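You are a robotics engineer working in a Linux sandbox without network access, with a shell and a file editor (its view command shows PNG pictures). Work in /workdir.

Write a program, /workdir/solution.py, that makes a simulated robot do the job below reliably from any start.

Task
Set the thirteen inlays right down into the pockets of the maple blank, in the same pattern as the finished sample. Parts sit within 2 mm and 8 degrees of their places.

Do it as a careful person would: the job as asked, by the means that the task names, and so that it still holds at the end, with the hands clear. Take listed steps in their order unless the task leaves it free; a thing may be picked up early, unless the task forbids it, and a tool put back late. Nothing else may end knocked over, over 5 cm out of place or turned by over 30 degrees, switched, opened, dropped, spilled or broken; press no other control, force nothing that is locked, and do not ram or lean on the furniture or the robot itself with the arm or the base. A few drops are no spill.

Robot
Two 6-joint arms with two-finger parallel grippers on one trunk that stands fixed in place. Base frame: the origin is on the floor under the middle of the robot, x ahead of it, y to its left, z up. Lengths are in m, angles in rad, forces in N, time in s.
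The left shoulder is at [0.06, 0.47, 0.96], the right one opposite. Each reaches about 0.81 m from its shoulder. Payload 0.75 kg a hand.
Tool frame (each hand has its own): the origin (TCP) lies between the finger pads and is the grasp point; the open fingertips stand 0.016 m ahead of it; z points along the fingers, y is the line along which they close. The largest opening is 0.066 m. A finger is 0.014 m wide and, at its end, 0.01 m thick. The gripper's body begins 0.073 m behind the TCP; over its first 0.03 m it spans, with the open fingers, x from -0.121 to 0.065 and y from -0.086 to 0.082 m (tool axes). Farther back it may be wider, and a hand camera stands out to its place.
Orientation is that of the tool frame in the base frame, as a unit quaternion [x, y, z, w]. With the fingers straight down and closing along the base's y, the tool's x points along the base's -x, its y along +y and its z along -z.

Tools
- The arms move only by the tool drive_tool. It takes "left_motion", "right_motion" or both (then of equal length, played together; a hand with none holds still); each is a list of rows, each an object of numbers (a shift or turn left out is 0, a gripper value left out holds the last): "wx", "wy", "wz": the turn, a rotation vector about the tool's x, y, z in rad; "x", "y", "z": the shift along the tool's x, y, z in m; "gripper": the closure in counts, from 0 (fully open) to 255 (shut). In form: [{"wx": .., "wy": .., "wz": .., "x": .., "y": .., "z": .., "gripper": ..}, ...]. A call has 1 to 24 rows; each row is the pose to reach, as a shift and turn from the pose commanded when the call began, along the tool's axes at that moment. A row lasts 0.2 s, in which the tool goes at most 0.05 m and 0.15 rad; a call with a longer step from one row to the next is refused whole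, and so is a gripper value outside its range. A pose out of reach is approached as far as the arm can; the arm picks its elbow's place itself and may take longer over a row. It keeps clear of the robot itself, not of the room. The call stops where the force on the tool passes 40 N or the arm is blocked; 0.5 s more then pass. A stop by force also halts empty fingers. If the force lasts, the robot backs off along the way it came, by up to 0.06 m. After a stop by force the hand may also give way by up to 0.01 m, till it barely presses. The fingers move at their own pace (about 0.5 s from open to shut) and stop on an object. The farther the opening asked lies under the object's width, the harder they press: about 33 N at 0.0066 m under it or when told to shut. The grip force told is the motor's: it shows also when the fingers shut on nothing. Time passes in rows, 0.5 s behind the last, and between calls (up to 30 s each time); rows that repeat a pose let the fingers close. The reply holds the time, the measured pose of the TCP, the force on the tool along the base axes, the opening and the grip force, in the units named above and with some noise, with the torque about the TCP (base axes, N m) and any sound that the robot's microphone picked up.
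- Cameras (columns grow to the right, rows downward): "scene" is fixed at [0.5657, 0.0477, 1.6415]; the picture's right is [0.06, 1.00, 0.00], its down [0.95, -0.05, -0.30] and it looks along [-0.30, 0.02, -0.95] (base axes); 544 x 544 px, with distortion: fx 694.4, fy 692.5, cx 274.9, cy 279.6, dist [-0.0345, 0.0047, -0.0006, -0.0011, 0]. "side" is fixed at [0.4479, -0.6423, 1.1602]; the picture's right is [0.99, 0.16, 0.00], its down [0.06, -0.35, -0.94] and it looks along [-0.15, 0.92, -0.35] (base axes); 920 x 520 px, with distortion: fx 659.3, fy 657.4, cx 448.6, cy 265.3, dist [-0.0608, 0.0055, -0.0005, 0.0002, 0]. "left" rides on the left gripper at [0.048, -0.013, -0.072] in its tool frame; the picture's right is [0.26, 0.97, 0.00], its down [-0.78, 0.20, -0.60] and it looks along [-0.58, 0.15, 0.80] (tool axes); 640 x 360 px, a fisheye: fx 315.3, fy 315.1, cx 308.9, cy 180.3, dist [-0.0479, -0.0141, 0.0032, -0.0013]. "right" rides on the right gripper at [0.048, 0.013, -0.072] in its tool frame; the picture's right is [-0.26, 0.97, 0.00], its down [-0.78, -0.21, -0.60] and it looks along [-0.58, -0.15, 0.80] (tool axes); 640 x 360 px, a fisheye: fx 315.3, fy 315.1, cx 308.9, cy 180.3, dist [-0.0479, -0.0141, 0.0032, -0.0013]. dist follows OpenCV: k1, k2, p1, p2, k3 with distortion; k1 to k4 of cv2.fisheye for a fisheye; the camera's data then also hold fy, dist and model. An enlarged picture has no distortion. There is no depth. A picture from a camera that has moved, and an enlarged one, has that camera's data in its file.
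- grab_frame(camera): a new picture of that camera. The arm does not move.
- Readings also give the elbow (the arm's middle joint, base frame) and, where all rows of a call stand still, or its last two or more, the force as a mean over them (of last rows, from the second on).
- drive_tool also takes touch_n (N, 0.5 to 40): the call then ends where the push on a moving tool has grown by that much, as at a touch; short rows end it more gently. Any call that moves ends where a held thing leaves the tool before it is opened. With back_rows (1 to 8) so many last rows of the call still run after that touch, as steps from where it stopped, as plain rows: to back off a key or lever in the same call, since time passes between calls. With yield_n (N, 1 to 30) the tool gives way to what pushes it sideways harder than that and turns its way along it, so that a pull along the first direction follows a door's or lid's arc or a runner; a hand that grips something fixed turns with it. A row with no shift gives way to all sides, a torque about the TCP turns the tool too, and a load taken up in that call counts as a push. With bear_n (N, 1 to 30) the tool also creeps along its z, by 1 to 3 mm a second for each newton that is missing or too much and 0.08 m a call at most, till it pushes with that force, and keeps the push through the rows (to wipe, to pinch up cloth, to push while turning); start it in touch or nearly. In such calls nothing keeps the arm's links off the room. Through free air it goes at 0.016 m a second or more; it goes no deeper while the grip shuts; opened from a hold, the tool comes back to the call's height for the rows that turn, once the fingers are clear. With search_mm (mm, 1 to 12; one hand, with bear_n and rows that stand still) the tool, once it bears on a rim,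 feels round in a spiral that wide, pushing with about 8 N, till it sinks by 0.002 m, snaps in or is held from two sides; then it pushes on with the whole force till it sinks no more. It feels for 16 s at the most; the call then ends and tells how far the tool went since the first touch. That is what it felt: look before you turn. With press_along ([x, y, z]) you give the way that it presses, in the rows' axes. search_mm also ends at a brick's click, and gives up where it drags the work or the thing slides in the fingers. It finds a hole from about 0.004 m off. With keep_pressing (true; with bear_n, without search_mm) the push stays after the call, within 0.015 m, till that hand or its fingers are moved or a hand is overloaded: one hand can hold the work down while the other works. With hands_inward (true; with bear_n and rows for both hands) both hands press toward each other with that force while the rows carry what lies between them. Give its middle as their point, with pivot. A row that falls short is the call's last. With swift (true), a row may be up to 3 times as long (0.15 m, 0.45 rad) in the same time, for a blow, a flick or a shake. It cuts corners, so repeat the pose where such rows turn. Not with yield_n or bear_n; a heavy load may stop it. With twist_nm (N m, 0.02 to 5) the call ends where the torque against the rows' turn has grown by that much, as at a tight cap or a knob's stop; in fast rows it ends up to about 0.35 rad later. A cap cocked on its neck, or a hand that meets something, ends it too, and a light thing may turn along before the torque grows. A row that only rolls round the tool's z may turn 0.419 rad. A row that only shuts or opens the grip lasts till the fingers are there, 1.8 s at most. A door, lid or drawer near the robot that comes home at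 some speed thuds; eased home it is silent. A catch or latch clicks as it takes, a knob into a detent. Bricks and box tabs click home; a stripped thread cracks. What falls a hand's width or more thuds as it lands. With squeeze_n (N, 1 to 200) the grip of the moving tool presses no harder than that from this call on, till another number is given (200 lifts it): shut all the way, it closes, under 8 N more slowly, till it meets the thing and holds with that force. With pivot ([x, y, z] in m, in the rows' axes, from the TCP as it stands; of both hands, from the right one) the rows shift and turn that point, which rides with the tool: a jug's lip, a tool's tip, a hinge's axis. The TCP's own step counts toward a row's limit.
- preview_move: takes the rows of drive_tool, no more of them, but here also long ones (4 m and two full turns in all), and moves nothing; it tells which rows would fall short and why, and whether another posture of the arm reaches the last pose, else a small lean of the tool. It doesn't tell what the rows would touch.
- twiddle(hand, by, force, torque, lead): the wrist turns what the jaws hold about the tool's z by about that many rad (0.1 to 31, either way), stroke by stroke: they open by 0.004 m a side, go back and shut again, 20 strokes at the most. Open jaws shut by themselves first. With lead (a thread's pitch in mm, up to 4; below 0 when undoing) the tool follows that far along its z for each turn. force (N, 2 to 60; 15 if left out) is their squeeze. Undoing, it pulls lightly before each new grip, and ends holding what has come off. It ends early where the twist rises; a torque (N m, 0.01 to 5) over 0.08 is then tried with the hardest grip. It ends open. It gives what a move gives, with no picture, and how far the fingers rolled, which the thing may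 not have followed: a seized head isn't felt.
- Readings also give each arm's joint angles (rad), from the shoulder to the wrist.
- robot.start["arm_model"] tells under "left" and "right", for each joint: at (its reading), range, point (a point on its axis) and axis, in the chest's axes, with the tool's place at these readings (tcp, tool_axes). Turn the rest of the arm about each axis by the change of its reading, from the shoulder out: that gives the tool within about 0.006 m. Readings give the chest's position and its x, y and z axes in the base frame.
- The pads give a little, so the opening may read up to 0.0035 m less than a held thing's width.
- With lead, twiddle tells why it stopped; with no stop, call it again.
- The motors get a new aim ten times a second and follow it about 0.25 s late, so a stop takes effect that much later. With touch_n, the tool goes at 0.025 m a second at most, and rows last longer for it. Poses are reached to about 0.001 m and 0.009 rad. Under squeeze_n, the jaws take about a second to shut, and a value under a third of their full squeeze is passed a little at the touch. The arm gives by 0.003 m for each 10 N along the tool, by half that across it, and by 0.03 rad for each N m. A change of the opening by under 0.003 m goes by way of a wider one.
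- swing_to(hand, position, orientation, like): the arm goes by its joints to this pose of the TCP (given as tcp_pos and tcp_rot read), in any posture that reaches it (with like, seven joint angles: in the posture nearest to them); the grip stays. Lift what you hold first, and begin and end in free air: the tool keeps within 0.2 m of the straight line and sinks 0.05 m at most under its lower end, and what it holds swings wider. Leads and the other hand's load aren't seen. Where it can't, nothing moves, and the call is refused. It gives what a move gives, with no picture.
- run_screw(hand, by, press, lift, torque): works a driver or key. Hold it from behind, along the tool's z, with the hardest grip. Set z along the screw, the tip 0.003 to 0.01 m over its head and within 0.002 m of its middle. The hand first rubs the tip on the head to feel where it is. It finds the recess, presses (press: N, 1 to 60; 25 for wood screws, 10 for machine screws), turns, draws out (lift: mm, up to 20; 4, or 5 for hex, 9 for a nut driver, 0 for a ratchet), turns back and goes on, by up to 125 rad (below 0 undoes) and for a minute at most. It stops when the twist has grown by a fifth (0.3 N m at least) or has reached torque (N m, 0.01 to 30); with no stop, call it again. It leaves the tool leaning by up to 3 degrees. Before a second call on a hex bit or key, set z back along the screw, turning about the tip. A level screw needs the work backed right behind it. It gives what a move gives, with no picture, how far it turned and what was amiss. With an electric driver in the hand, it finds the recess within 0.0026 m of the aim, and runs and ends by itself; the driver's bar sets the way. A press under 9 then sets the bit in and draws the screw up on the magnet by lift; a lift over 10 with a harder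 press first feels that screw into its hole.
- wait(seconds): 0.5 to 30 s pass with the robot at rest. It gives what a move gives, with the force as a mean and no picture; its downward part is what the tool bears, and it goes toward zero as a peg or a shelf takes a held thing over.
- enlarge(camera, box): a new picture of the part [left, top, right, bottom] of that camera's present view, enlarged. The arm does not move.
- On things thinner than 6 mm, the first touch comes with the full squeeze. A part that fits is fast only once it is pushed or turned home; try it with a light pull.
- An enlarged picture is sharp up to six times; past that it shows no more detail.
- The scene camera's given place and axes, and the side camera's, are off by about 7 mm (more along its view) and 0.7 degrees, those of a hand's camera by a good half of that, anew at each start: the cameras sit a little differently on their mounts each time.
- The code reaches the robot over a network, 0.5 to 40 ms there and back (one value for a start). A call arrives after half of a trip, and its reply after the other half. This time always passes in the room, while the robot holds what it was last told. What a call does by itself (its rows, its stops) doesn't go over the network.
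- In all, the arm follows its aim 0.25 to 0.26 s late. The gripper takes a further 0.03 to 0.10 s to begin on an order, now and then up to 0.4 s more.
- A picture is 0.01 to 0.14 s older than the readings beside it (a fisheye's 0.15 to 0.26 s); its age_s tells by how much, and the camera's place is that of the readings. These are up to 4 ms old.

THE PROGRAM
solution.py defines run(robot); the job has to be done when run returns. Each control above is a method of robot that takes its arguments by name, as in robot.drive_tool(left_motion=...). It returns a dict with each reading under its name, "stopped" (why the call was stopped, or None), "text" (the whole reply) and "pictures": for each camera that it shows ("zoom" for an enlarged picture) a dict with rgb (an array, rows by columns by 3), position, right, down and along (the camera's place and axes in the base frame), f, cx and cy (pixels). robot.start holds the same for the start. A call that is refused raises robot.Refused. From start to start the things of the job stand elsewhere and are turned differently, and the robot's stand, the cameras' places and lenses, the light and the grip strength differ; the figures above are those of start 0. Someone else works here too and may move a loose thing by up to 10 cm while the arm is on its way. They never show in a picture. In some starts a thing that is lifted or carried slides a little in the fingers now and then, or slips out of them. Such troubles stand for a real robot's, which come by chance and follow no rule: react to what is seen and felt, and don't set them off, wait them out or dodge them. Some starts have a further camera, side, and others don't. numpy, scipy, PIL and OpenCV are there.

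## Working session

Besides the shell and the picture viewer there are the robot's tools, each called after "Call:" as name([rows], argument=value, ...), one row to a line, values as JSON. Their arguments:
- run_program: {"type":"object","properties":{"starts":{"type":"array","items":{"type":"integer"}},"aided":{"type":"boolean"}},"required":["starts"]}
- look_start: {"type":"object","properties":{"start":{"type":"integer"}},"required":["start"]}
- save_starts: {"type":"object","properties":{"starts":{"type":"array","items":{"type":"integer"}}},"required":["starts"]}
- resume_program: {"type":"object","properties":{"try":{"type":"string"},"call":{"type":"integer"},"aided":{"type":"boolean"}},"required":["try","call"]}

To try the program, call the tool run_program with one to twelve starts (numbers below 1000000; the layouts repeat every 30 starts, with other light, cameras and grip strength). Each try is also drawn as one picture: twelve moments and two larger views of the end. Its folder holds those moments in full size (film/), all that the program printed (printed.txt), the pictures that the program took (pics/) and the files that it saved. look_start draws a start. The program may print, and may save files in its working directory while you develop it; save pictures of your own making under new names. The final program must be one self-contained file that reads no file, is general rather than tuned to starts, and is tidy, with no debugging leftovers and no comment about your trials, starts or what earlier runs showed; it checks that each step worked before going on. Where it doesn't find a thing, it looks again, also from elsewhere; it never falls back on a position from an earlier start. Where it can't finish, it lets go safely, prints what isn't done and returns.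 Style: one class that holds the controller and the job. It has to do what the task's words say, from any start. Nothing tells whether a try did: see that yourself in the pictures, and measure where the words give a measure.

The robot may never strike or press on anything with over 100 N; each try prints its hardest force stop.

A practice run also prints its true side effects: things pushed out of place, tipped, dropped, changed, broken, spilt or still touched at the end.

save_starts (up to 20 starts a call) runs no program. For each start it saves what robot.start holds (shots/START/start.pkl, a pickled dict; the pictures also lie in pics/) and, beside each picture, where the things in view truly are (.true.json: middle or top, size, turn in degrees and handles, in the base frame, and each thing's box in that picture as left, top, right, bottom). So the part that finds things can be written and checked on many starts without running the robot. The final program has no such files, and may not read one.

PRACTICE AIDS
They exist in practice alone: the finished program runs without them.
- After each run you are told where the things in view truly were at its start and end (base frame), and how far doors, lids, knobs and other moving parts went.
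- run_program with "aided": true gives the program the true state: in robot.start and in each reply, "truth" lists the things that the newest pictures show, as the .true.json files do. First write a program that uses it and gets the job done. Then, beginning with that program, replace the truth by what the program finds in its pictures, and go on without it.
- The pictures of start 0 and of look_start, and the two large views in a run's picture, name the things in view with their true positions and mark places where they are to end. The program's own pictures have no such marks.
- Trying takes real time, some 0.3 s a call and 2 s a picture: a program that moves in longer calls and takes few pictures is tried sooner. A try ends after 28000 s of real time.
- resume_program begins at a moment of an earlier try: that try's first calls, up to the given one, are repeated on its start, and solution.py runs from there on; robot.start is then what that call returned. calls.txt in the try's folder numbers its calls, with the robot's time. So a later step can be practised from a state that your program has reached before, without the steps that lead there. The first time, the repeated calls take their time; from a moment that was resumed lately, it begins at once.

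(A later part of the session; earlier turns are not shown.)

```bash
cd /workdir; sed -n 330,700p src/m_job.py
```

```text
        if fit.support < 0.5 or fit.count < 12:
            return False
        self.learn(arm, self.blank @ near, twist(inverse(expected) @ fit.at), fit.information)
        picture.at = self.hand(arm) @ arm.mount
        picture.bodies = [(solid, picture.at @ at) for solid, at in bodies]
        return True

    def learn(self, arm, spot, surprise, information):
        """Updates the filter: a spot of the blank was seen off its expected pose by surprise, in its own axes."""
        hand, joint_rates = chain(arm.side, arm.joints + self.state[arm.zeros])
        lever, rates = np.eye(6), np.zeros((6, 27))
        lever[:3, 3:] = np.cross(np.eye(3), spot[:3, 3] - hand[:3, 3]).T
        rates[:, arm.zeros], rates[:, arm.flex] = -lever @ joint_rates, -lever
        rates[:, 24:] = np.c_[np.eye(6)[:, :2], np.r_[np.cross(UP, spot[:3, 3] - self.blank[:3, 3]), UP]]
        rates = np.kron(np.eye(2), spot[:3, :3].T) @ rates
        noise = np.linalg.inv(information + spread(0.05, 0.5)) + np.linalg.inv(spread(0.25 * MM, 0.2 * DEG))
        if surprise @ np.linalg.solve(rates @ self.variance @ rates.T + noise, surprise) > 25:
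            self.doubt_blank(np.linalg.norm(surprise[:2]), abs(surprise[5]))
        gain = self.variance @ rates.T @ np.linalg.inv(rates @ self.variance @ rates.T + noise)
        self.state += gain @ surprise
        self.variance -= gain @ rates @ self.variance

    def sight_blank(self, arm, pocket, search, turn_range):
        """Looks for the blank from well above a pocket, and learns from it; returns whether it was found."""
        _, picture = self.view(carry(self.blank, POCKETS[pocket][1][:3, 3]), 0.2, 0.3, [arm], heading=0)
        score, at = match_row(picture, contrast(picture, 25), self.blank, (search, search),
                              np.arange(-turn_range, turn_range, 0.7 * DEG))
        return score > 0.2 and self.fit_blank(arm, picture, pocket, 8 * MM, at)

    def find_blank(self):
        """Finds the blank anywhere on the bench, by the fixed cameras or else by the hands."""
        self.park_both()
        middle, turns = shift(0.55, 0, BLANK_HEIGHT), np.arange(-30, 31) * DEG
        for camera in ('scene', 'side', 'left', 'right'):
            if camera in SIDES:
                picture = self.view(carry(middle, [0, 0.2 * SHOULDERS[camera][1], 0]), 0.3, 0.6, [self.arms[camera]])[1]
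            elif camera in self.robot.start['pictures']:
                picture = as_picture(self.call('grab_frame', camera=camera)['pictures'][camera])
            else:
                continue
            size = 11 * MM * picture.f / np.linalg.norm(picture.at[:3, 3] - middle[:3, 3])
            score, at = match_row(picture, contrast(picture, size), middle, (0.2, 0.25), turns)
            if score > 0.45:
                self.bench = at if self.bench is None else self.bench
                return self.assume_blank(at)
        raise Mishap('the blank is not in sight')

    def calibrate(self, arm):
        """Measures the arm's errors on the blank, from afar and then closely in several postures."""
        outer = len(POCKETS) - 2 if arm.side == 'left' else 1
        inner, inward = (outer + 6) // 2, -np.sign(SHOULDERS[arm.side][1])
        for place in ([0.4, -0.14 * inward, 0.93], [0.45, -0.1 * inward, 0.9], [0.36, -0.2 * inward, 0.96]):
            self.travel(arm, leaning(place, 0, 0.3), opening=WIDEST)
            if self.find_own_fingertips(arm):
                break
        if not any(self.sight_blank(arm, pocket, 0.05, 8 * DEG) for pocket in (inner, outer, 6)):
            raise Mishap(f'the {arm.side} hand does not see the blank')
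        for pocket, heading, lean in ((inner, 0.7, 0.2), (outer, 1.7, 0), (outer, -0.6, 0.1), (inner, 0.4, 0.7)):
            _, picture = self.view(carry(self.blank, POCKETS[pocket][1][:3, 3]), 0.135, 0.13, [arm], heading * inward, lean)
            self.fit_blank(arm, picture, pocket, 12 * MM)

    def find_sample(self, picture):
        """Finds the sample as a row of coloured patches behind the blank; returns whether the picture shows it."""
        image = (1 - 2 * np.max([paint(picture, colour, 0.8) for colour in COLOURS], 0)) * picture.free
        places = [] if self.sample is None else [(self.sample, (0.015, 0.015), np.arange(-3, 4))]
        places.append((shift(0.11, 0, SAMPLE_HEIGHT - BLANK_HEIGHT) @ self.blank, (0.065, 0.12), np.arange(-25, 26)))
        for frame, search, turns in places:
            score, at = match_row(picture, image, frame, search, turns * DEG)
            if score > 0.25:
                self.sample = at
                return True
        return False

    def read_sample(self, picture):
        """Reads the colours of those inlays of the sample that the picture shows."""
        if not self.find_sample(picture):
            return
        tints = [paint(picture, colour, 0.8) for colour in COLOURS]
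        for k, (_, pocket) in enumerate(POCKETS):
            spots = pixels(picture, carry(self.sample @ pocket, np.c_[ring(1.5 * MM, 8), np.zeros(8)]))
            if inside(picture, spots).all() and sample(picture.free.astype(np.float32), spots).min() > 0.9:
                shares = np.array([sample(tint, spots).mean() for tint in tints])
                if shares.max() > 0.7 and shares.sum() - shares.max() < 0.3:
                    self.colours[k] = COLOURS[shares.argmax()]

    def learn_pattern(self):
        def targets():
            for k in (3, 9, 1, 11, 6, 0, 12, 4, 8):
                if None in self.colours[max(k - 2, 0):k + 3]:
                    guess = shift(0.11, 0, 0.02) @ self.blank if self.sample is None else self.sample
                    yield carry(guess, POCKETS[k][1][:3, 3])

        pictures = []
        for picture in self.sweep(targets):
            self.read_sample(picture)
            pictures.append(picture)
            if None not in self.colours:
                return pictures[0]
        raise Mishap('the pattern of the sample cannot be read')

    def kind(self, pocket):
        return self.colours[pocket], POCKETS[pocket][0]

    def find_board(self, picture):
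        """Finds the felt board as the place where its outline holds the most white."""
        lab, frame = picture.lab, shift(-0.1, 0, BOARD_HEIGHT - BLANK_HEIGHT) @ self.bench
        white = ((np.hypot(lab[..., 1], lab[..., 2]) < 14) & (lab[..., 0] > 0.75 * np.percentile(lab[..., 0], 97)))
        template = np.pad(np.ones((38, 177), np.float32), 4, constant_values=-2)
        score, at = match_row(picture, white.astype(np.float32), frame, (0.12, 0.12), np.arange(-30, 31) * DEG,
                              template=template)
        if score > 0.4:
            self.board = at

    def ground(self, picture, pixel):
        """Where a loose inlay seen at this pixel would be, and how the ground is there: see find_inlays."""
        def over(frame, height, half):
            return (np.abs(carry(inverse(frame), on_plane(picture, pixel, height))[:2]) < half).all()

        if self.sample is not None and any(over(self.sample, SAMPLE_HEIGHT - k * 10 * MM, (0.022, 0.17)) for k in range(4)):
            return None, None
        if over(self.blank, BLANK_HEIGHT + THICKNESS / 2, (21 * MM, 160 * MM)):
            place = on_plane(picture, pixel, BLANK_HEIGHT + THICKNESS / 2)
            taken = any(np.linalg.norm(place - self.seat(k)[:3, 3]) < 12 * MM for k in self.done)
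            return None if taken else place, None
        if any(over(self.blank, height, (half * MM, 187 * MM)) for height, half in ((0.788, 19), (0.77, 19), (0.748, 27))):
            return None, None
        place = on_plane(picture, pixel, BOARD_HEIGHT + THICKNESS / 2)
        if self.floor_at(place) != BOARD_HEIGHT:
            place = on_plane(picture, pixel, TABLE + THICKNESS / 2)
        steps = np.c_[ring(19 * MM, 48), np.zeros(48)]
        rises = np.array([self.floor_at(place + step) for step in steps]) - self.floor_at(place)
        downhill = None if self.board is None or rises.max() > 10 * MM else unit(-rises @ steps)
        x, y, _ = carry(inverse(self.bench), place)
        return place if -0.21 < x < 0.2 and -0.29 < y < 0.31 else None, downhill

    def rest_on_floor(self, inlay, eye):
        """Slides a found inlay along the line of sight till it touches what it lies on; returns whether it can."""
        solid, ray = SOLIDS[inlay.shape], inlay.pose[:3, 3] - eye
        corners = carry(inlay.pose, solid.corners)
        floor = self.floor_at(inlay.pose[:3, 3] if inlay.resting else corners[corners[:, 2].argmin()])
        if not inlay.resting:
            floor = TABLE if floor == BOARD_HEIGHT else floor - 2 * MM * (floor == BLANK_HEIGHT)
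        inlay.pose = shift(ray * (floor - lowest(inlay.shape, inlay.pose)) / ray[2]) @ inlay.pose
        height_sd, tilt_sd = (0.7 * MM, 0.5 * DEG) if inlay.resting else (2 * MM, 5 * DEG)
        inlay.variance = in_frame(scatter([3 * MM, 3 * MM, height_sd], [tilt_sd, tilt_sd, 4 * DEG]), inlay.pose[:3, :3])
        x, y, z = carry(inverse(self.blank), inlay.pose[:3, 3])
        on_blank = abs(y) < 188 * MM and abs(x) < (28.5 * MM if z < -35 * MM else 21 * MM)
        return on_blank == (floor > BOARD_HEIGHT)

    def note_inlays(self, picture, near=None, radius=np.inf):
        """Finds the loose inlays in a picture, or those near a point, and brings the list of them up to date."""
        def ground(pixel):
            place, downhill = self.ground(picture, pixel)
            far = place is not None and near is not None and np.linalg.norm((place - near)[:2]) > radius
            return None if far else place, downhill

        found = find_inlays(picture, sorted({self.kind(k) for k in range(len(POCKETS))}), ground)
        found = [inlay for inlay in found if self.rest_on_floor(inlay, picture.at[:3, 3])
                 and not any(alike(inlay, phantom) for phantom in self.phantoms)]
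        self.loose = found + [old for old in self.loose if all(apart(old, new) > 12 * MM for new in found)]
        return found

    def forget(self, inlay):
        self.loose = [other for other in self.loose if other is not inlay]

    def candidates(self, kind):
        """The likeliest loose inlays of a kind and the empty pockets for them, both from right to left."""
        pockets = [k for k in range(len(POCKETS)) if k not in self.done and self.kind(k) == kind]
        inlays = sorted((inlay for inlay in self.loose if kind_of(inlay) == kind), key=lambda inlay: -inlay.support)
        return sorted(inlays[:len(pockets)], key=lambda inlay: inlay.pose[1, 3]), pockets

    def lacking(self):
        """The kinds of which fewer loose inlays are known than there are empty pockets."""
        lists = {kind: self.candidates(kind) for kind in map(self.kind, self.open_pockets())}
        return {kind for kind, (inlays, pockets) in lists.items() if len(inlays) < len(pockets)}

    def survey(self, overview):
        """Lists the loose inlays anew; where the overview shows too few, those seen before are kept in mind."""
        former, self.loose = self.loose, []
        self.note_inlays(overview)
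        lacking = self.lacking()
        for old in former:
            if kind_of(old) in lacking and not any(alike(old, new) for new in self.loose):
                old.support = 0.4
                self.loose.append(old)

    def search(self):
        """Looks the bench over with the hands, from another side each time, till no inlay is lacking."""
        self.searches += 1
        if self.searches % 2 == 0:
            self.phantoms = []
        swing = (0, 1.2, -1.2, 0.6)[self.searches % 4]
        for y, xs in ((0.15, (-0.15, -0.04, 0.06)), (0, (0.06, -0.04, -0.15)), (-0.15, (-0.15, -0.04, 0.06))):
            for x in xs:
                if self.lacking():
                    target = carry(self.bench, [x, y, TABLE - BLANK_HEIGHT])
                    self.note_inlays(self.view(target, 0.22, 0.3, heading=swing - 5 * y, lean=0)[1])

    # ------------------------------------------------------------ planning

    def rate(self, maps, arm, hands, widths, extra, ceilings=np.inf):
        """A cost for each hand pose, with the fingers opening by extra from a width; infinite from its ceiling on."""
        tilts, eye = slant(hands), hands[:, 2, :3] @ unit(arm.mount[:3, 3])
        costs = 0.7 * tilts ** 2 + 3 * hands[:, 2, 1] ** 2 + 2 * np.maximum(0.6 - eye, 0) ** 2
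        costs[(tilts > 64 * DEG) | (costs >= ceilings)] = np.inf
        if np.isfinite(costs).any():
            costs[np.isfinite(costs)] += self.effort(arm, hands[np.isfinite(costs)])
        costs[costs >= ceilings] = np.inf
        for width in np.unique(widths[np.isfinite(costs)]):
            chosen = np.flatnonzero(np.isfinite(costs) & (widths == width))
            for part in np.array_split(chosen, 1 + len(chosen) // 200):
                costs[part] += crowding(maps, hands[part], width, width + extra)
        return costs

    def deliveries(self, maps, arm, shape, grasps, goals, known=None):
        """For each grasp, the cheapest way to one of the goals, or the known one: its cost and the inlay's pose."""
        count = len(grasps.hands)
        best = known or Record(costs=np.full(count, np.inf), poses=np.zeros((count, 4, 4)), goals=np.full(count, None))
        spins, ks = (grid.ravel() for grid in np.meshgrid(range(len(SYMMETRIES[shape])), range(count), indexing='ij'))
        for goal in sorted((goal for goal in goals if np.isfinite(goal.cost)), key=lambda goal: goal.cost):
            upright = goal.at @ SYMMETRIES[shape][spins]
            for tip in goal.tips:
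                poses = tipped(shape, upright, (upright @ grasps.hands[ks])[:, :3, 1], tip) if tip else upright
                toll = goal.cost + 4 * tip ** 2
                costs = toll + self.rate(maps, arm, shift(0, 0, 1 * MM) @ poses @ grasps.hands[ks], grasps.widths[ks],
                                         2.5 * MM, best.costs[ks] - toll)
                rows = costs.reshape(-1, count).argmin(0) * count + np.arange(count)
                better = costs[rows] < best.costs
                best.costs[better], best.poses[better], best.goals[better] = costs[rows][better], poses[rows][better], goal
        return best

    def best_pick(self, maps, shape, at, onward):
        """The cheapest way to take up an inlay that lies so, given each arm's deliveries."""
        grasps, best = GRASPS[shape], Record(cost=np.inf)
        for side, ways in onward.items():
            arm, tolls = self.arms[side], ways.costs + grasps.costs + 0.1 * self.arms[side].parked
            spins, ks = (grid.ravel() for grid in np.meshgrid(range(len(SYMMETRIES[shape])), np.flatnonzero(tolls < best.cost)))
            for roll in np.array([0, 12, -12, 22, -22]) * DEG if len(ks) else ():
                hands, extra = at @ SYMMETRIES[shape][spins] @ grasps.hands[ks] @ about('x', roll), 18 * roll ** 2
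                costs = tolls[ks] + extra + self.rate(maps, arm, hands, grasps.widths[ks], 8 * MM, best.cost - tolls[ks] - extra)
                row = costs.argmin()
                if costs[row] < best.cost:
                    k = ks[row]
                    best = Record(cost=costs[row], arm=arm, hand=hands[row], spin=SYMMETRIES[shape][spins[row]],
                                  grasp=grasps.hands[k], width=grasps.widths[k], goal=ways.goals[k], end=ways.poses[k].copy())
        return best

    def resting_places(self, maps, shape, lying=None):
        """Goals where an inlay can be set down with room round it: flat, or lying as in that pose."""
        x, y = np.meshgrid(np.arange(-0.17, -0.05, 0.005), np.arange(-0.2, 0.2, 0.005))
        places = carry(self.bench, np.c_[x.ravel(), y.ravel(), np.zeros(x.size)])
        cells = tuple(np.round((places[:, :2] - MAP_CORNER) / MM).astype(int).T)
        board, table = (ndimage.distance_transform_edt(np.abs(maps[0] - level) < 0.1 * MM)[cells] * MM
                        for level in (BOARD_HEIGHT - 1 * MM, TABLE))
        merits = np.minimum(np.maximum(board, table), 30 * MM) - 6 * MM * (table > 0) - 0.06 * np.abs(places[:, 1])
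        spots = []
        for k in np.argsort(-merits)[:400]:
            if len(spots) < 3 and all(np.linalg.norm((places[k] - spot)[:2]) > 0.05 for spot in spots):
                spots.append(places[k])
        if lying is None:
            most = min(TOPPLING[shape] - 14 * DEG, 28 * DEG)
            attitude, yaws, tips = pose(), np.arange(0, 360 / len(SPINS[shape]), 20), most * np.array([0, 0.5, -0.5, 1, -1])
        else:
            attitude, yaws, tips = pose(lying[:3, :3]), np.arange(0, 360, 30), [0]
        return [Record(at=laid(shape, shift(spot) @ about('z', yaw * DEG) @ attitude, self.floor_at(spot)), tips=tips,
                       cost=0.0, pocket=None) for spot in spots for yaw in yaws]

    def seat_goals(self, pocket):
        """Goals in a pocket: upright or, at a cost, a little tilted, which lets the arm reach farther."""
        shape, entries = POCKETS[pocket][0], [(pose(), 0.0)]
        for axis, sign in ((0, 1), (0, -1), (1, -1)):
            entries += [(turn(SEATS[pocket][axis, :3] * sign * tilt), 0.8 + 40 * tilt ** 2)
                        for tilt in np.array([5, 9, 12, 16]) * DEG
                        if OUTLINES[shape][:, 1 - axis].max() * np.sin(tilt) < 2.4 * MM]
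        return [Record(at=laid(shape, self.seat(pocket) @ shift(-5 * MM * UP) @ entry @ shift(5 * MM * UP),
                               BLANK_HEIGHT - POCKET_DEPTH), tips=[0], cost=cost, pocket=pocket) for entry, cost in entries]

    def plan(self, inlay, pocket):
        """How to take an inlay up, and where to: to its pocket, or first to a place where it can be taken anew."""
        shape, maps, goals, onward = inlay.shape, self.room(inlay), self.seat_goals(pocket), {}
        on_side = inlay.resting and abs(inlay.pose[2, 2]) < 0.5
        for enough, lying in ((2.5, None), (7 if on_side else np.inf, inlay.pose), (np.inf, None)):
            onward = {side: self.deliveries(maps, arm, shape, GRASPS[shape], goals, onward.get(side))
                      for side, arm in self.arms.items()}
            best = self.best_pick(maps, shape, inlay.pose, onward)
            if best.cost <= enough:
                return best
            goals = self.resting_places(maps, shape, lying)
            for goal in goals:
                goal.cost = 1.2 + self.best_pick(maps, shape, goal.at, onward).cost

    def order_pockets(self):
        """Settles which of each two neighbouring pockets is filled first, so that the fingers have the most room."""
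        def cost(pocket, filled):
            shape, maps = POCKETS[pocket][0], self.room(filled=filled)
            return min(50, *((self.deliveries(maps, arm, shape, GRASPS[shape], self.seat_goals(pocket)).costs
                              + GRASPS[shape].costs).min() for arm in self.arms.values()))

        orders = {True: (0.0, [])}
        for pocket in range(len(POCKETS)):
            options = {later: [(total + cost(pocket, filled), earlier + [filled])
                               for first, (total, earlier) in orders.items()
                               for filled in [[pocket - 1] * (not first) + [pocket + 1] * later]]
                       for later in (False, True)[:len(POCKETS) - pocket]}
            orders = {later: min(ways) for later, ways in options.items()}
        self.earlier = orders[False][1]

    def next_task(self):
        """A pocket whose turn it is, an inlay for it and a plan; awkward inlays wait till there is more room."""
        pockets, best = self.open_pockets(), Record(cost=np.inf)
        tolls = {k: self.failures[k] + 10 * len(set(self.earlier[k]) & set(pockets)) for k in pockets}
        for pocket in sorted(pockets, key=tolls.get):
            inlays, alternatives = self.candidates(self.kind(pocket))
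            if len(inlays) == len(alternatives) and self.failures[pocket] < 2:
                inlays = [inlays[alternatives.index(pocket)]]
            for inlay in inlays if best.cost > tolls[pocket] + 4 else ():
                plan = self.plan(inlay, pocket)
                if plan.cost + tolls[pocket] < best.cost:
                    best = Record(cost=plan.cost + tolls[pocket], pocket=pocket, inlay=inlay, plan=plan)
        return best if np.isfinite(best.cost) else None

    def open_pockets(self):
        return [k for k in range(len(POCKETS)) if k not in self.done and self.failures[k] < MOST_FAILURES]

    # ------------------------------------------------------------ handling an inlay

    def inspect(self, inlay, plan, attempt):
        """Looks closely at a loose inlay, from several sides till two sightings agree, and returns it as found anew."""
        heading, sightings = np.arctan2(-plan.hand[1, 0], -plan.hand[0, 0]), [inlay]
        for count, swing in enumerate(np.roll([0, 0.8, -0.8, 1.5, -1.5], -int(attempt))[:4]):
            place = sightings[-1].pose[:3, 3]
            _, picture = self.view(place, 0.135, 0.1, [plan.arm], heading + swing)
            found = [other for other in self.note_inlays(picture, place, 0.035) if kind_of(other) == kind_of(inlay)]
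            if found:
                sightings.append(min(found, key=lambda other: apart(other, inlay) - 0.05 * other.support))
                if any(unlike(inlay.shape, old.pose, sightings[-1].pose) < 12 * DEG for old in sightings[:-1]):
                    sightings[1:] = sightings[-1:]
                    break
            elif count and len(sightings) == 1:
                self.phantoms.append(inlay)
                self.forget(inlay)
                raise Mishap(f'the {name(inlay)} is not where it was seen')
        best = max(sightings[1:], key=lambda other: other.merit / other.count)
        self.loose = [best] + [other for other in self.loose if other is not inlay and apart(other, best) > 12 * MM]
        return best

    def track(self, arm, inlay, reach):
        """Looks at the inlay that the hand is about to take, and corrects its pose."""
        picture = self.look(arm, inlay.pose[:3, 3], 0.06)
        slack = in_frame(scatter([0.4 * reach, 0.4 * reach, 0], [0, 0, 1.5 * DEG]), inlay.pose[:3, :3])
        fit = refit_inlay(picture, inlay, inlay.pose, inlay.variance + slack, reach)
        if fit.support < 0.5:
            raise Mishap(f'the {name(inlay)} is not under the hand')
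        inlay.pose, inlay.variance = fit.pose, fit.variance

    def pick(self, inlay, plan):
        """Comes down over an inlay by sight, grips it and lifts it."""
        arm, relative = plan.arm, inverse(inlay.pose) @ plan.hand
        opening = self.widest_opening(self.room(inlay), plan.hand, plan.width, np.array([8, 11, 14]) * MM)
        self.travel(arm, backed_off(plan.hand, 16 * MM), opening=opening)
        self.track(arm, inlay, 6 * MM)
        self.settle(arm, backed_off(inlay.pose @ relative, 9 * MM), 2 * MM)
        for _ in range(3):
            self.settle(arm, inlay.pose @ relative, 1.6 * MM, 0.8 * MM)
            self.track(arm, inlay, 3 * MM)
            miss = gap(inlay.pose @ relative, self.hand(arm))
            if np.linalg.norm(miss[:2]) < 2.2 * MM and abs(miss[2]) < 1.2 * MM:
                break
        self.set_fingers(arm, 0, squeeze_n=SQUEEZE)
        if abs(arm.opening + PAD_GIVE - plan.width) > 2.2 * MM:
            self.set_fingers(arm, max(opening, arm.opening + 6 * MM))
```

```bash
cd /workdir; sed -n 700,1000p src/m_job.py; cat exp/hook.py; cat exp/devhead.py
```

```text
            self.set_fingers(arm, max(opening, arm.opening + 6 * MM))
            raise Mishap(f'the fingers did not close on the {name(inlay)} as they should')
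        in_pads = twist(inverse(self.hand(arm)) @ inlay.pose @ plan.spin @ plan.grasp) * [1, 0, 1, 0, 1, 0]
        at = untwist(in_pads) @ inverse(plan.grasp)
        arm.held = Record(colour=inlay.colour, shape=inlay.shape, width=plan.width, at=at, gripped=at,
                          first=at)
        self.forget(inlay)
        self.withdraw(arm, 12 * MM)

    def refit_held(self, arm, picture):
        """Measures how the inlay sits in the fingers, where it may have slid or turned; returns whether it is seen."""
        held, hand = arm.held, self.hand(arm)
        variance = in_frame(scatter([1 * MM, 0.2 * MM, 1 * MM], [0.7 * DEG, 1.5 * DEG, 1.5 * DEG]), held.gripped[:3, :3])

        def worth(fit):
            return fit.merit - 0.9 * fit.count * np.linalg.norm(gap(hand @ held.gripped, fit.pose)[3:])

        fit = refit_inlay(picture, held, hand @ held.gripped, variance, 0)
        if fit.support < 0.7 or np.linalg.norm(gap(hand @ held.gripped, fit.pose)[:3]) > 1.2 * MM:
            sight = unit((held.at[:3, 3] - arm.mount[:3, 3]) * [1, 0, 1])
            guesses = [hand @ moved(held.gripped, np.r_[sight * ahead * MM, 0, angle * DEG, 0])
                       for ahead in (0, 4, -4) for angle in (0, 10, -10, 22, -22)]
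            slid = max((refit_inlay(picture, held, guess, 9 * variance, 7 * MM) for guess in guesses),
                       key=worth)
            if worth(slid) > worth(fit) + 0.1 * fit.count and slid.support > 0.6:
                fit, held.gripped = slid, inverse(hand) @ slid.pose
        if fit.support > 0.45:
            held.at = inverse(hand) @ fit.pose
        return fit.support > 0.45

    def best_delivery(self, arm, goals):
        """The cheapest way to bring the inlay, as it sits in the fingers now, to one of the goals."""
        held = arm.held
        grasp = Record(hands=inverse(held.at)[None], widths=np.array([held.width]))
        ways = self.deliveries(self.room(), arm, held.shape, grasp, goals)
        return Record(cost=ways.costs[0], end=ways.poses[0], goal=ways.goals[0])

    def let_go(self, arm):
        """Opens the fingers as far as there is room, and lifts the hand off."""
        width, arm.held = max(arm.held.width, arm.opening), None
        self.set_fingers(arm, self.widest_opening(self.room(), self.hand(arm), width, np.array([3, 5, 8, 12]) * MM))
        self.withdraw(arm, 14 * MM)

    def set_down(self, arm, end=None):
        """Sets the held inlay down in that pose, or else wherever that is easy."""
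        held = arm.held
        if end is None:
            way = self.best_delivery(arm, self.resting_places(self.room(), held.shape))
            end = way.end
            if np.isinf(way.cost):
                spot = self.resting_places(self.room(), held.shape)[0].at[:3, 3]
                end = leaning(spot, -np.arctan2(SHOULDERS[arm.side][1], spot[0]), 0.3) @ held.at
                end = laid(held.shape, end, self.floor_at(spot) + 3 * MM)
        floor, hand = lowest(held.shape, end), end @ inverse(held.at)
        self.travel(arm, shift(0, 0, 18 * MM) @ hand)
        self.refit_held(arm, self.look(arm, carry(self.hand(arm), held.at[:3, 3]), 0.06))
        hand = laid(held.shape, hand @ held.at, floor) @ inverse(held.at)
        self.settle(arm, shift(0, 0, 4 * MM) @ hand, 2 * MM)
        self.follow(arm, self.line(arm, shift(0, 0, -1 * MM) @ hand, 2 * MM), free=False)
        self.let_go(arm)
        self.loose.append(Record(colour=held.colour, shape=held.shape, pose=end, support=1.0, resting=False))
        return self.loose[-1]

    def off_seat(self, arm, pocket):
        """How far the held inlay's lower face is from the pocket's floor."""
        return foot(self.hand(arm) @ arm.held.at) - foot(self.seat(pocket))

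    def sight_pocket(self, arm, pocket, reach, clear=True):
        """Measures the blank and, if it is clear of that, the held inlay; returns how far it is from its seat."""
        held = arm.held
        picture = self.look(arm, carry(self.hand(arm), held.at[:3, 3]) - self.off_seat(arm, pocket) / 2, 0.125)
        if clear and not self.refit_held(arm, picture):
            raise Mishap(f'the {name(held)} is not seen in the fingers')
        block(picture, [(SOLIDS[held.shape], self.hand(arm) @ held.at)])
        self.require_blank(arm, picture, pocket, reach)
        return self.off_seat(arm, pocket)

    def require_blank(self, arm, picture, pocket, reach):
        if not any(self.fit_blank(arm, picture, pocket, span) for span in (reach, 3 * reach)):
            raise Mishap('the blank is not where it was')

    def hover(self, arm, pocket):
        """Holds the inlay just over its pocket, and returns the hand's pose with the inlay seated.

        The inlay starts a little short, because the soft arm slides outward once it bears on the rim.
        """
        held = arm.held
        self.sight_pocket(arm, pocket, 5 * MM)
        way = self.best_delivery(arm, self.seat_goals(pocket))
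        if way.cost > 12 or np.linalg.norm(gap(held.first, held.at)[3:]) > 14 * DEG:
            raise Mishap(f'the {name(held)} sits badly in the fingers')
        if np.linalg.norm(gap(self.hand(arm) @ held.at, way.end)[3:]) > 0.3:
            self.travel(arm, shift(0, 0, POCKET_DEPTH + 14 * MM) @ way.end @ inverse(held.at))
        entry = inverse(self.blank) @ way.end
        start = shift((POCKET_DEPTH + 3 * MM) * UP - SHORT * outward(arm.side, way.end))
        for _ in range(3):
            self.settle(arm, start @ self.blank @ entry @ inverse(held.at), 1.0 * MM, 1.5 * MM)
            self.sight_pocket(arm, pocket, 3 * MM)
            if np.linalg.norm(gap(self.hand(arm) @ held.at, start @ self.blank @ entry)[:2]) < 1.5 * MM:
                break
        return self.blank @ entry @ inverse(held.at)

    def work_in(self, arm, seated, sway):
        """Lowers the held inlay onto its pocket while the waist sways it and the wrist twists it; then eases off."""
        away = outward(arm.side, seated)
        radius, path = (seated[:3, 3] - SHOULDERS[arm.side]) @ away, []
        for k, height in enumerate(np.r_[6.5, 5, np.linspace(4, 0.5, 16), 0, -1, -2, -2] * MM):
            joints = self.posture(arm, shift(height * UP - SHORT * np.clip((14 - k) / 10, 0, 1) * away) @ seated)
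            size = np.clip(min(k - 1, 20 - k) / 2, 0, 1)
            joints[0] += size * sway / radius * np.sin(k * np.pi / 3)
            joints[5] += size * 3 * DEG * (1 if k % 4 < 2 else -1)
            path.append(joints)
        self.follow(arm, path, free=False)
        self.send(arm, [self.posture(arm, shift(0, 0, -2 * MM) @ self.hand(arm)) - SAG] * 2)
        arm.direction = np.zeros(6)
        self.doubt_blank(1 * MM, 0.3 * DEG)

    def insert(self, arm, pocket, end):
        """Brings the held inlay into its pocket and lets it go there."""
        held = arm.held
        self.travel(arm, shift(0, 0, POCKET_DEPTH + 14 * MM) @ end @ inverse(held.at))
        for attempt, sway in enumerate(np.array([1.8, 1.8, 2.5, 1.2, 2.5, 3.2]) * MM):
            self.work_in(arm, self.hover(arm, pocket), sway)
            off = self.sight_pocket(arm, pocket, 4 * MM, clear=False)
            aside = np.linalg.norm(off[:2])
            if off[2] < 3 * MM and aside < 2.5 * MM or attempt and off[2] < 4 * MM and aside < 1 * MM:
                return self.let_go(arm)
            self.withdraw(arm, 14 * MM)
        raise Mishap(f'the {name(held)} does not go into its pocket')

    # ------------------------------------------------------------ checking the work

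    def judge(self, picture, pocket):
        """How the right inlay sits in a pocket, by a picture in which the blank has been fitted."""
        seat, (colour, shape), bodies = self.seat(pocket), self.kind(pocket), picture.bodies
        picture.bodies = [(solid, at) for solid, at in bodies if np.linalg.norm(at[:3, 3] - seat[:3, 3]) > 5 * MM]
        picture.bodies += [(SOLIDS[POCKETS[k][0]], self.seat(k)) for k in self.done - {pocket}]
        variance = scatter([0.5 * MM, 0.5 * MM, 3 * MM], [5 * DEG, 5 * DEG, 2 * DEG])
        fit = refit_inlay(picture, Record(colour=colour, shape=shape), seat, variance, 3 * MM, BLANK_HEIGHT + 1 * MM)
        picture.bodies, off = bodies, gap(seat, fit.pose)
        if fit.support < 0.5 or fit.coloured < 0.5 or np.linalg.norm(off[:2]) > 2.5 * MM:
            return OUT
        flush = off[2] < 1.5 * MM and np.linalg.norm(off[:2]) < 1 * MM and np.linalg.norm(off[3:]) < 5 * DEG
        return HOME if flush else PROUD

    def check(self, pockets, arm=None, heading=None):
        """Looks at neighbouring pockets, from where that arm is or else from this heading, and judges each."""
        middle = pockets[len(pockets) // 2]
        if arm:
            self.withdraw(arm, 12 * MM, opening=40 * MM)
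            picture = self.look(arm, self.seat(middle)[:3, 3], 0.11)
        else:
            arm, picture = self.view(self.seat(middle)[:3, 3], 0.135, 0.12, heading=heading, lean=25 * DEG)
        block(picture, [(SOLIDS[POCKETS[k][0]], self.seat(k)) for k in pockets if k not in self.done])
        self.require_blank(arm, picture, middle, 4 * MM)
        return [self.judge(picture, k) for k in pockets]

    def press_home(self, pocket):
        """Presses on an inlay that stands proud of its pocket, with the shut fingertips; returns the arm."""
        top = carry(self.seat(pocket), THICKNESS / 2 * UP)
        hands = np.array([leaning(top, heading, lean) @ shift(-PAD_HALF_WIDTH * np.sign(lean), 0, 0)
                          for heading, lean in zip(HEADINGS, LEANS)])
        maps = self.room(filled=[])
        costs = {side: self.rate(maps, arm, hands, np.zeros(len(hands)), 0) + 0.2 * arm.parked + 0.1 * HEADINGS ** 2
                 for side, arm in self.arms.items()}
        arm = self.arms[min(costs, key=lambda side: costs[side].min())]
        if np.isinf(costs[arm.side].min()):
            raise Mishap('no hand can press there')
        relative = inverse(self.blank) @ hands[costs[arm.side].argmin()]
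        self.travel(arm, shift(0, 0, 16 * MM) @ self.blank @ relative, opening=0, squeeze_n=SQUEEZE)
        self.fit_blank(arm, self.look(arm, top, 0.14), pocket, 5 * MM)
        hand = shift(-SHORT * outward(arm.side, self.seat(pocket))) @ self.blank @ relative
        self.settle(arm, shift(0, 0, 8 * MM) @ hand, 1.5 * MM)
        path = [self.posture(arm, shift(0, 0, height * MM) @ hand) for height in np.r_[6:-5:-0.8, -5, -5]]
        for k, joints in enumerate(path[4:-2]):
            joints[5] += 2 * DEG * (1 if k % 4 < 2 else -1)
        self.follow(arm, path, free=False)
        self.doubt_blank(1 * MM, 0.3 * DEG)
        self.withdraw(arm, 14 * MM)
        return arm

    def confirm(self, pocket, verdict):
        """Looks again and presses, as need be, till an inlay is right down; otherwise it counts as loose again."""
        self.done.discard(pocket)
        for heading in (0, 0.7, -0.7):
            if verdict == PROUD:
                verdict, = self.check([pocket], self.press_home(pocket))
            if verdict != HOME:
                verdict, = self.check([pocket], heading=heading)
            if verdict == HOME:
                return self.done.add(pocket)
            if verdict == OUT and heading:
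                break
        colour, shape = self.kind(pocket)
        self.loose.append(Record(colour=colour, shape=shape, pose=shift(0, 0, 3 * MM) @ self.seat(pocket), support=0.4,
                                 resting=False))
        raise Mishap(f'the {colour} {shape} does not sit in its pocket')

    def review(self):
        """Looks over all the inlays that have been set, and sees to those that are no longer right down."""
        for group in ((0, 1, 2), (3, 4, 5), (6,), (7, 8, 9), (10, 11, 12)):
            pockets = [k for k in group if k in self.done and k not in self.reviewed]
            for pocket, verdict in zip(pockets, self.check(pockets, heading=0) if pockets else ()):
                if verdict != HOME:
                    self.failures[pocket] += 1
                    self.confirm(pocket, verdict)
                self.reviewed.add(pocket)

    # ------------------------------------------------------------ the whole job

    def fill(self, pocket, inlay, plan):
        """Takes an inlay to its pocket, by way of a resting place where it has to be gripped anew."""
        for _ in range(4):
            inlay = self.inspect(inlay, plan, self.failures[pocket])
            plan = self.plan(inlay, pocket)
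            if np.isinf(plan.cost):
                raise Mishap(f'the {name(inlay)} cannot be reached')
            self.pick(inlay, plan)
            if plan.goal.pocket is not None:
                self.reviewed.clear()
                self.insert(plan.arm, pocket, plan.end)
                return self.confirm(pocket, *self.check([pocket], plan.arm))
            inlay = self.set_down(plan.arm, plan.end)
        raise Mishap(f'the {name(inlay)} cannot be turned the right way')

    def free_hands(self):
        """Lifts the hands clear, and sets down what they still hold."""
        for arm in self.arms.values():
            if arm.held and arm.opening < 3 * MM:
                arm.held = None
            if not arm.parked and arm.command is not None:
                self.withdraw(arm, 20 * MM)
            if arm.held:
                self.set_down(arm)

    def prepare(self):
        """Finds the blank, measures the arms against it, and reads the pattern."""
        self.find_blank()
        for arm in self.arms.values():
            self.calibrate(arm)
        if np.linalg.norm(gap(self.bench, self.blank)[:2]) < 25 * MM:
            self.bench = self.blank
        overview = self.learn_pattern()
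        self.order_pockets()
        self.survey(overview)

    def advance(self):
        """Does the next step of the job; returns whether there was one."""
        if self.troubled:
            self.free_hands()
            if self.earlier:
                self.survey(self.overview())
            self.troubled = False
        if not self.earlier:
            self.prepare()
        if self.lacking() and not self.searches:
            self.search()
        task = self.next_task()
        if task:
            self.failures[task.pocket] += 1
            self.fill(task.pocket, task.inlay, task.plan)
            self.failures[task.pocket] -= 1
        elif self.open_pockets() and self.searches < MOST_SEARCHES:
            self.search()
        elif self.done - self.reviewed:
            self.review()
        else:
            return False
        return True

    def note(self, trouble):
        print(f'Looking again: {trouble}.')

    def run(self):
        mishaps = 0
        while mishaps < (MOST_MISHAPS if self.earlier else 4):
            try:
                if not self.advance():
                    break
            except Mishap as trouble:
                self.note(trouble)
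                mishaps, self.troubled = mishaps + 1, True
        self.leave()

    def leave(self):
        """Takes the hands away and tells how far the job has got."""
        for step in (self.free_hands, self.free_hands, self.park_both):
            try:
                step()
            except Mishap as trouble:
                self.note(trouble)
        missing = [f'{self.colours[k] or "the"} {POCKETS[k][0]} (pocket {k + 1} from the right)'
                   for k in range(len(POCKETS)) if k not in self.done]
        print('Not set: ' + ', '.join(missing) if missing else 'All thirteen inlays are set.')


def run(robot):
    InlaySetter(robot).run()
RES=open('res.txt','w')
class Enough(BaseException): pass
def hooks_for(shape):
    outline=OUTLINES[shape]
    if shape=='dot': return [Record(turn=np.r_[-u[1],u[0],0]/(6*MM),pull=np.r_[u,0]*1.2) for u in ring(1,12)]
    out=[]
    for c,a,b,pull in zip(outline,np.roll(outline,1,0),np.roll(outline,-1,0),grown(outline,1.0)-outline):
        g=np.linalg.solve([a-c,b-c],[1,1]); out.append(Record(turn=np.r_[g[1],-g[0],0],pull=np.r_[pull,0]))
    return out
HOOKS={s:hooks_for(s) for s in OUTLINES}
def insert(s,arm,pocket,end):
    held=arm.held; shape=held.shape; rng=np.random.default_rng(pocket+int(1e6*s.state[24])%10000)
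    s.travel(arm, shift(0, 0, POCKET_DEPTH + 14 * MM) @ end @ inverse(held.at))
    s.sight_pocket(arm, pocket, 5 * MM)
    for trial in range(12):
        if G.calls>760: raise Enough()
        way=s.best_delivery(arm,s.seat_goals(pocket))
        if way.cost>12 or np.linalg.norm(gap(held.first,held.at)[3:])>14*DEG: raise Mishap(f'the {name(held)} sits badly in the fingers')
        if np.linalg.norm(gap(s.hand(arm)@held.at,way.end)[3:])>0.5: s.travel(arm,shift(0,0,POCKET_DEPTH+14*MM)@way.end@inverse(held.at))
        spin=inverse(way.goal.at)@way.end; w_end=twist(inverse(s.seat(pocket))@way.goal.at)[3:]
        def hand(w,offset,z):
            at=s.seat(pocket)@shift(offset-5*MM*UP)@turn(w)@shift(5*MM*UP)@spin
            return laid(shape,at,BLANK_HEIGHT-POCKET_DEPTH+z)@inverse(held.at)
        out=outward(arm.side,s.seat(pocket))@s.seat(pocket)[:3,:3]
        H=rng.choice([0,1.0,1.5,2.0],p=[.16,.26,.32,.26])*MM; d0=rng.choice([1.2,2.2])*MM; pull=rng.choice([1.2,2.5])*MM; bias=rng.choice([0,1.5])*MM
        amp=rng.choice([0,2.5])*DEG; over=rng.choice([1.2,3])*MM; maps=s.room(); hook=None; extra=0; fast=rng.integers(2)
        if H:
            base=s.rate(maps,arm,hand(w_end,np.zeros(3),1*MM)[None],np.array([held.width]),0)[0]; options=[]
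            for h in HOOKS[shape]:
                w=unit(h.turn)*min(np.linalg.norm(h.turn)*H,16*DEG); down=unit(np.cross(w,UP))
                c=s.rate(maps,arm,np.array([hand(w,0*h.pull,5*MM-H),hand((1+.2*fast)*w,-d0*h.pull,5*MM-H),hand((1.3+.2*fast)*w,-d0*h.pull,11*MM)]),np.full(3,held.width),0).max()-base
                if c<2.5: options.append((c*0.5+0.6*(down@out+unit(h.pull)@out)+rng.normal()*0.7,c,w,h,down))
            if options: _,extra,w,hook,down=min(options,key=lambda o:o[0])
            else: H=0
        if H:
            zc=5*MM-0.8*H-over
            share=np.array([1.3,1.3,1.25,1.2,1.15,1.1,1.05,1,.97,.94,.91,.88,.85,.75,.62,.5,.37,.25,.12,0,0,0,0])
            if fast: share=np.r_[1.5,np.linspace(1.5,1.2,7),np.linspace(1.1,0,12),0,0,0]
            a=np.r_[np.full(8,-d0),np.linspace(-d0,pull,6)[1:],np.full(6,pull),pull*np.array([.7,.3,0,0])]
            z=np.r_[np.array([12,12,10,8,6.5,5])*MM,(5*MM+zc)/2,np.full(6,zc),np.linspace(zc,-2*MM,8)[1:],np.full(3,-2*MM)]
            b=bias*np.r_[np.zeros(6),.5,np.ones(12),.7,.3,0,0]
            def hands(): return [hand(k*w+max(0,1-k)*w_end,x*hook.pull-y*out,h) for k,x,y,h in zip(share,a,b,z)]
            tw=np.r_[np.zeros(7),np.ones(13),.5,0,0]; angles=(np.degrees(np.arccos(-down@out)),np.degrees(np.arccos(-unit(hook.pull)@out)),np.degrees(np.linalg.norm(w)))
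        else:
            amp=3*DEG; d0=pull=over=0; bias=bias*0.55; angles=(0,0,0)
            z=np.r_[14,14,12,10,8,6.5,5.2,4.5,4,3.6,3.2,2.9,2.6,2.3,2,1.7,1.4,1,0,-1,-2,-2,-2]*MM
            def hands(): return [hand(w_end,-bias*out*(k<20),h) for k,h in enumerate(z)]
            tw=np.r_[np.zeros(6),np.ones(12),.7,.5,.3,0,0]
        for _ in range(3):
            top=hands()[0]
            s.follow(arm,s.line(arm,backed_off(top,3*MM))[:-1]+s.run_up(arm,top))
            s.sight_pocket(arm,pocket,4*MM)
            if np.linalg.norm(gap(hands()[0],s.hand(arm))[:3])<3.5*MM: break
        path=np.array([s.posture(arm,h) for h in hands()])
        lead=path[7]-path[1]; lack=np.maximum(0.010-np.abs(lead),0)*np.sign(lead)*[1,0,1,0,0,0]
        path-=np.r_[1,1,.7,.4,.15,np.zeros(18)][:,None]*lack
        path[:,5]+=amp*tw*np.where(np.arange(23)%4<2,1,-1)
        was=held.at; blank=s.blank; n0=G.calls
        s.follow(arm,path,free=False); F=np.array(G.reply[arm.side+'_ft_force']); n1=G.calls-n0
        s.doubt_blank(1*MM,0.3*DEG); kin=s.off_seat(arm,pocket)
        off=s.sight_pocket(arm,pocket,4*MM,clear=False); o=outward(arm.side,s.seat(pocket)); R=np.array([o,np.cross(UP,o),UP])
        drag=np.linalg.norm((s.blank@POCKETS[pocket][1]-blank@POCKETS[pocket][1])[:2,3]); good=off[2]<2.5*MM and np.linalg.norm(off[:2])<1.8*MM
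        last=good and trial>=3
        if not last:
            s.withdraw(arm,15*MM); s.sight_pocket(arm,pocket,4*MM)
        print(G.calls,shape,pocket,arm.side,'%.0f'%(slant(s.hand(arm))/DEG),'%.0f'%(held.width/MM),*('%.1f'%v for v in (H/MM,d0/MM,pull/MM,bias/MM,over/MM,amp/DEG,*angles,extra,np.linalg.norm(w_end)/DEG,*(R@off/MM),kin[2]/MM,drag/MM,-1 if last else np.linalg.norm(gap(was,held.at)[3:])/DEG,*(R@F))),n1,fast,file=RES,flush=True)
        if last: return s.let_go(arm)
    raise Mishap(f'the {name(held)} does not go into its pocket')
J.insert=insert
_advance=J.advance
def advance(s):
    if G.calls>740: raise Enough()
    return _advance(s)
J.advance=advance
_run=run
def run(robot):
    try: _run(robot)
    except Enough: G.job.leave()
# ======================================================================= development hooks
import pickle, time, functools, traceback, os
np.set_printoptions(precision=4,suppress=True,linewidth=200)
def show(six): return '[%s |%s]'%(' '.join('%.1f'%x for x in six[:3]*1000),' '.join('%.1f'%x for x in six[3:]/DEG))
def mm(v): return '(%s)'%' '.join('%.1f'%x for x in np.asarray(v)*1000)
CALLS=open('calls.pkl','wb'); LOG=open('log.txt','w'); G=Record(n=0,clock=0,calls=0,job=None,pic=None,reply=None)
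def say(*a): print('%4d %5.0f'%(G.calls,G.clock),*a,file=LOG,flush=True)
def overlay(p,f,good=(0,255,0)):
    if not hasattr(p,'im') or not hasattr(f,'edges'): return
    for q,h in zip(project(p,carry(f.at,f.edges.points)),f.hits):
        if np.abs(q).max()<5000: cv2.circle(p.im,tuple(np.round(q*16).astype(int)),12,good if h>0.4 else (255,0,255),-1,cv2.LINE_AA,4)
    cv2.imwrite('v%03d.jpg'%p.n,p.im)
def keep(p,**more):
    G.n+=1; p.n=G.n; G.pic=p; j=G.job
    pickle.dump(dict(rgb=cv2.imencode('.png',p.rgb)[1],f=p.f,centre=p.centre,at=p.at,blank=j.blank,board=j.board,bench=j.bench,sample=j.sample,done=set(j.done),call=G.calls,**more),open('k%03d.pkl'%p.n,'wb'))
    p.im=np.clip(255*(p.rgb[:,:,::-1]/255.)**0.7,0,255).astype(np.uint8); cv2.imwrite('v%03d.jpg'%p.n,p.im)
def tilt_of(T): return np.degrees(np.arccos(min(1,abs(T[2,2]))))
def told(x): return '%s %s %s t%.0f y%.0f s%.2f'%(x.colour,x.shape,mm(x.pose[:3,3]),tilt_of(x.pose),np.degrees(np.arctan2(x.pose[1,0],x.pose[0,0])),x.support)
class Spy:
    def __init__(s,robot): s.r=robot; s.start=robot.start; s.Refused=robot.Refused
    def __getattr__(s,name):
        def call(**k):
            r=getattr(s.r,name)(**k); G.calls+=1; G.clock=r.get('clock',G.clock); G.reply=r
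            for side,arm in G.job.arms.items() if G.job else ():
                if side+'_joint angles' in r and (side+'_motion' in k or k.get('camera')==side or k.get('hand')==side):
                    import sys; fr=sys._getframe(1); names=[]
                    while fr and len(names)<4:
                        if fr.f_code.co_name not in ('new','send','follow','<genexpr>'): names.append(fr.f_code.co_name)
                        fr=fr.f_back
                    q=np.array(r[side+'_joint angles'])[[0,1,3,4,5,6]]*JOINT_SIGNS[side]
                    pickle.dump(dict(n=G.calls,t=G.clock,name=name,who=names,side=side,q=q,F=r[side+'_ft_force'],T=r[side+'_ft_torque'],o=r[side+'_opening'],rows=k.get(side+'_motion'),cmd0=arm.command,hand=moved(hand_at(side,q+G.job.state[arm.zeros]),G.job.state[arm.flex]),stopped=r.get('stopped')),CALLS); CALLS.flush()
            if r.get('stopped') or 'search_mm' in k:
                say('  !',name,r.get('stopped'),[l for l in r['text'].split('\n') if not l.startswith(('left','right','chest','clock','stopped'))])
            elif name=='drive_tool':
                x=[l for l in r['text'].split('\n') if l.strip() and not l.startswith(('left','right','chest','clock','stopped'))]
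                if x: say('  ~',x)
            return r
        return call
def after(owner,name):
    def deco(hook):
        old=owner[name] if isinstance(owner,dict) else getattr(owner,name)
        def new(*a,**k):
            out=old(*a,**k); hook(out,*a,**k); return out
        owner.__setitem__(name,new) if isinstance(owner,dict) else setattr(owner,name,new)
    return deco
J=InlaySetter
@after(J,'look')
def _(p,s,arm,target,width): keep(p,arm={k:v for k,v in vars(arm).items() if k!='lens'})
@after(J,'overview')
def _(p,s): keep(p,arm={}); say('overview pic',p.n)
@after(globals(),'fit_pose')
def _(f,p,*a,**k): G.fit=f; G.fits=getattr(G,'fits',[])[-4:]+[f]
@after(globals(),'refit_inlay')
def _(f,p,inlay,guess,*a,**k): f.guess=guess; G.refits=getattr(G,'refits',[])[-20:]+[f]
@after(J,'find_own_fingertips')
def _(ok,s,arm): overlay(G.pic,G.fit); say('fingertips',arm.side,ok,'%.2f'%G.fit.support,show(gap(CAMERA_MOUNTS[arm.side],arm.mount)))
@after(J,'learn')
def _(o,s,arm,spot,surprise,information): G.surprise=surprise
@after(J,'fit_blank')
def _(ok,s,arm,p,pocket,*a,**k): G.fit=G.fit if len(G.fits)<5 else max(G.fits,key=lambda f:f.evidence); overlay(p,G.fit,(255,255,0)); say('   blank pic',p.n,pocket,ok,'s%.2f n%d'%(G.fit.support,G.fit.count),show(G.surprise) if ok else '')
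_fb=J.fit_blank
def fit_blank(*a,**k): G.fits=[]; return _fb(*a,**k)
J.fit_blank=fit_blank
@after(J,'calibrate')
def _(o,s,arm): say('calibrated',arm.side,s.state[arm.zeros]/DEG,'blank',s.state[24:])
@after(J,'read_sample')
def _(o,s,p): say('sample',p.n,''.join((c or '?')[0] for c in s.colours),None if s.sample is None else twist(s.sample)[[0,1,5]])
@after(J,'note_inlays')
def _(found,s,p,*a):
    for f in found: overlay(p,f); say('   found pic',p.n,told(f))
@after(J,'plan')
def _(p,s,inlay,pocket):
    say('plan',pocket,told(inlay),'cost %.1f'%p.cost,*((p.arm.side,'w%.0f'%(p.width*1e3),'slant %.0f>%.0f'%(slant(p.hand)/DEG,slant(p.end@p.grasp)/DEG),'roll %.0f'%np.degrees(np.arcsin(p.hand[2,1])),'seat' if p.goal.pocket is not None else 'rest %s t%.0f'%(mm(p.end[:3,3]),tilt_of(p.end))) if np.isfinite(p.cost) else ()))
_track=J.track
def track(s,arm,inlay,reach):
    try: _track(s,arm,inlay,reach)
    finally: f=G.refits[-1]; overlay(G.pic,f); say('   track pic',G.pic.n,'s%.2f c%.2f n%d'%(f.support,f.coloured,f.count),show(gap(f.guess,f.pose)),'z %.1f'%(f.pose[2,3]*1e3))
J.track=track
@after(J,'set_fingers')
def _(o,s,arm,opening,**k): say('   fingers %.1f -> %.1f'%(opening*1e3,arm.opening*1e3),'hand',mm(s.hand(arm)[:3,3]))
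_held=J.refit_held
def refit_held(s,arm,p):
    before=arm.held.at; G.refits=[]; ok=_held(s,arm,p); H=s.hand(arm)@arm.held.at
    f=min(G.refits,key=lambda f:np.abs(f.pose-H).max()); overlay(p,f)
    say('   held pic',p.n,ok,'s%.2f c%.2f n%d'%(f.support,f.coloured,f.count),'first' if f is G.refits[0] else 'SLID(%.2f)'%G.refits[0].support,show(gap(before,arm.held.at)),'o%.1f'%(arm.opening*1e3)); return ok
J.refit_held=refit_held
@after(J,'sight_pocket')
def _(off,s,arm,pocket,reach,clear=True): say('  off',mm(off),'tilt %.1f'%tilt_of(s.hand(arm)@arm.held.at),'q',arm.joints.round(2))
@after(J,'judge')
def _(ok,s,p,pocket): f=G.refits[-1]; overlay(p,f); say('  '+['HOME','PROUD','OUT'][ok],pocket,'pic',p.n,'s%.2f c%.2f n%d'%(f.support,f.coloured,f.count),show(gap(f.guess,f.pose)))
@after(J,'press_home')
def _(arm,s,pocket): say('  PRESSED',pocket,arm.side,'sl%.0f'%(slant(s.hand(arm))/DEG))
@after(J,'order_pockets')
def _(o,s): say('order',s.earlier)
@after(J,'assume_blank')
def _(o,s,at): say('assume blank',twist(at)[[0,1,5]])
@after(J,'survey')
def _(o,s,p): say('survey',len(s.loose),'lacking',s.lacking())
@after(J,'search')
def _(o,s): say('SEARCHED',len(s.loose),'lacking',s.lacking())
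def note(s,trouble): say('MISHAP',trouble); print('M%d'%G.calls,trouble)
J.note=note
def run(robot):
    G.job=J(Spy(robot)); t0=time.process_time()
    try: G.job.run()
    except Exception: say(traceback.format_exc()); raise
    say('END cpu %.0f'%(time.process_time()-t0))
```

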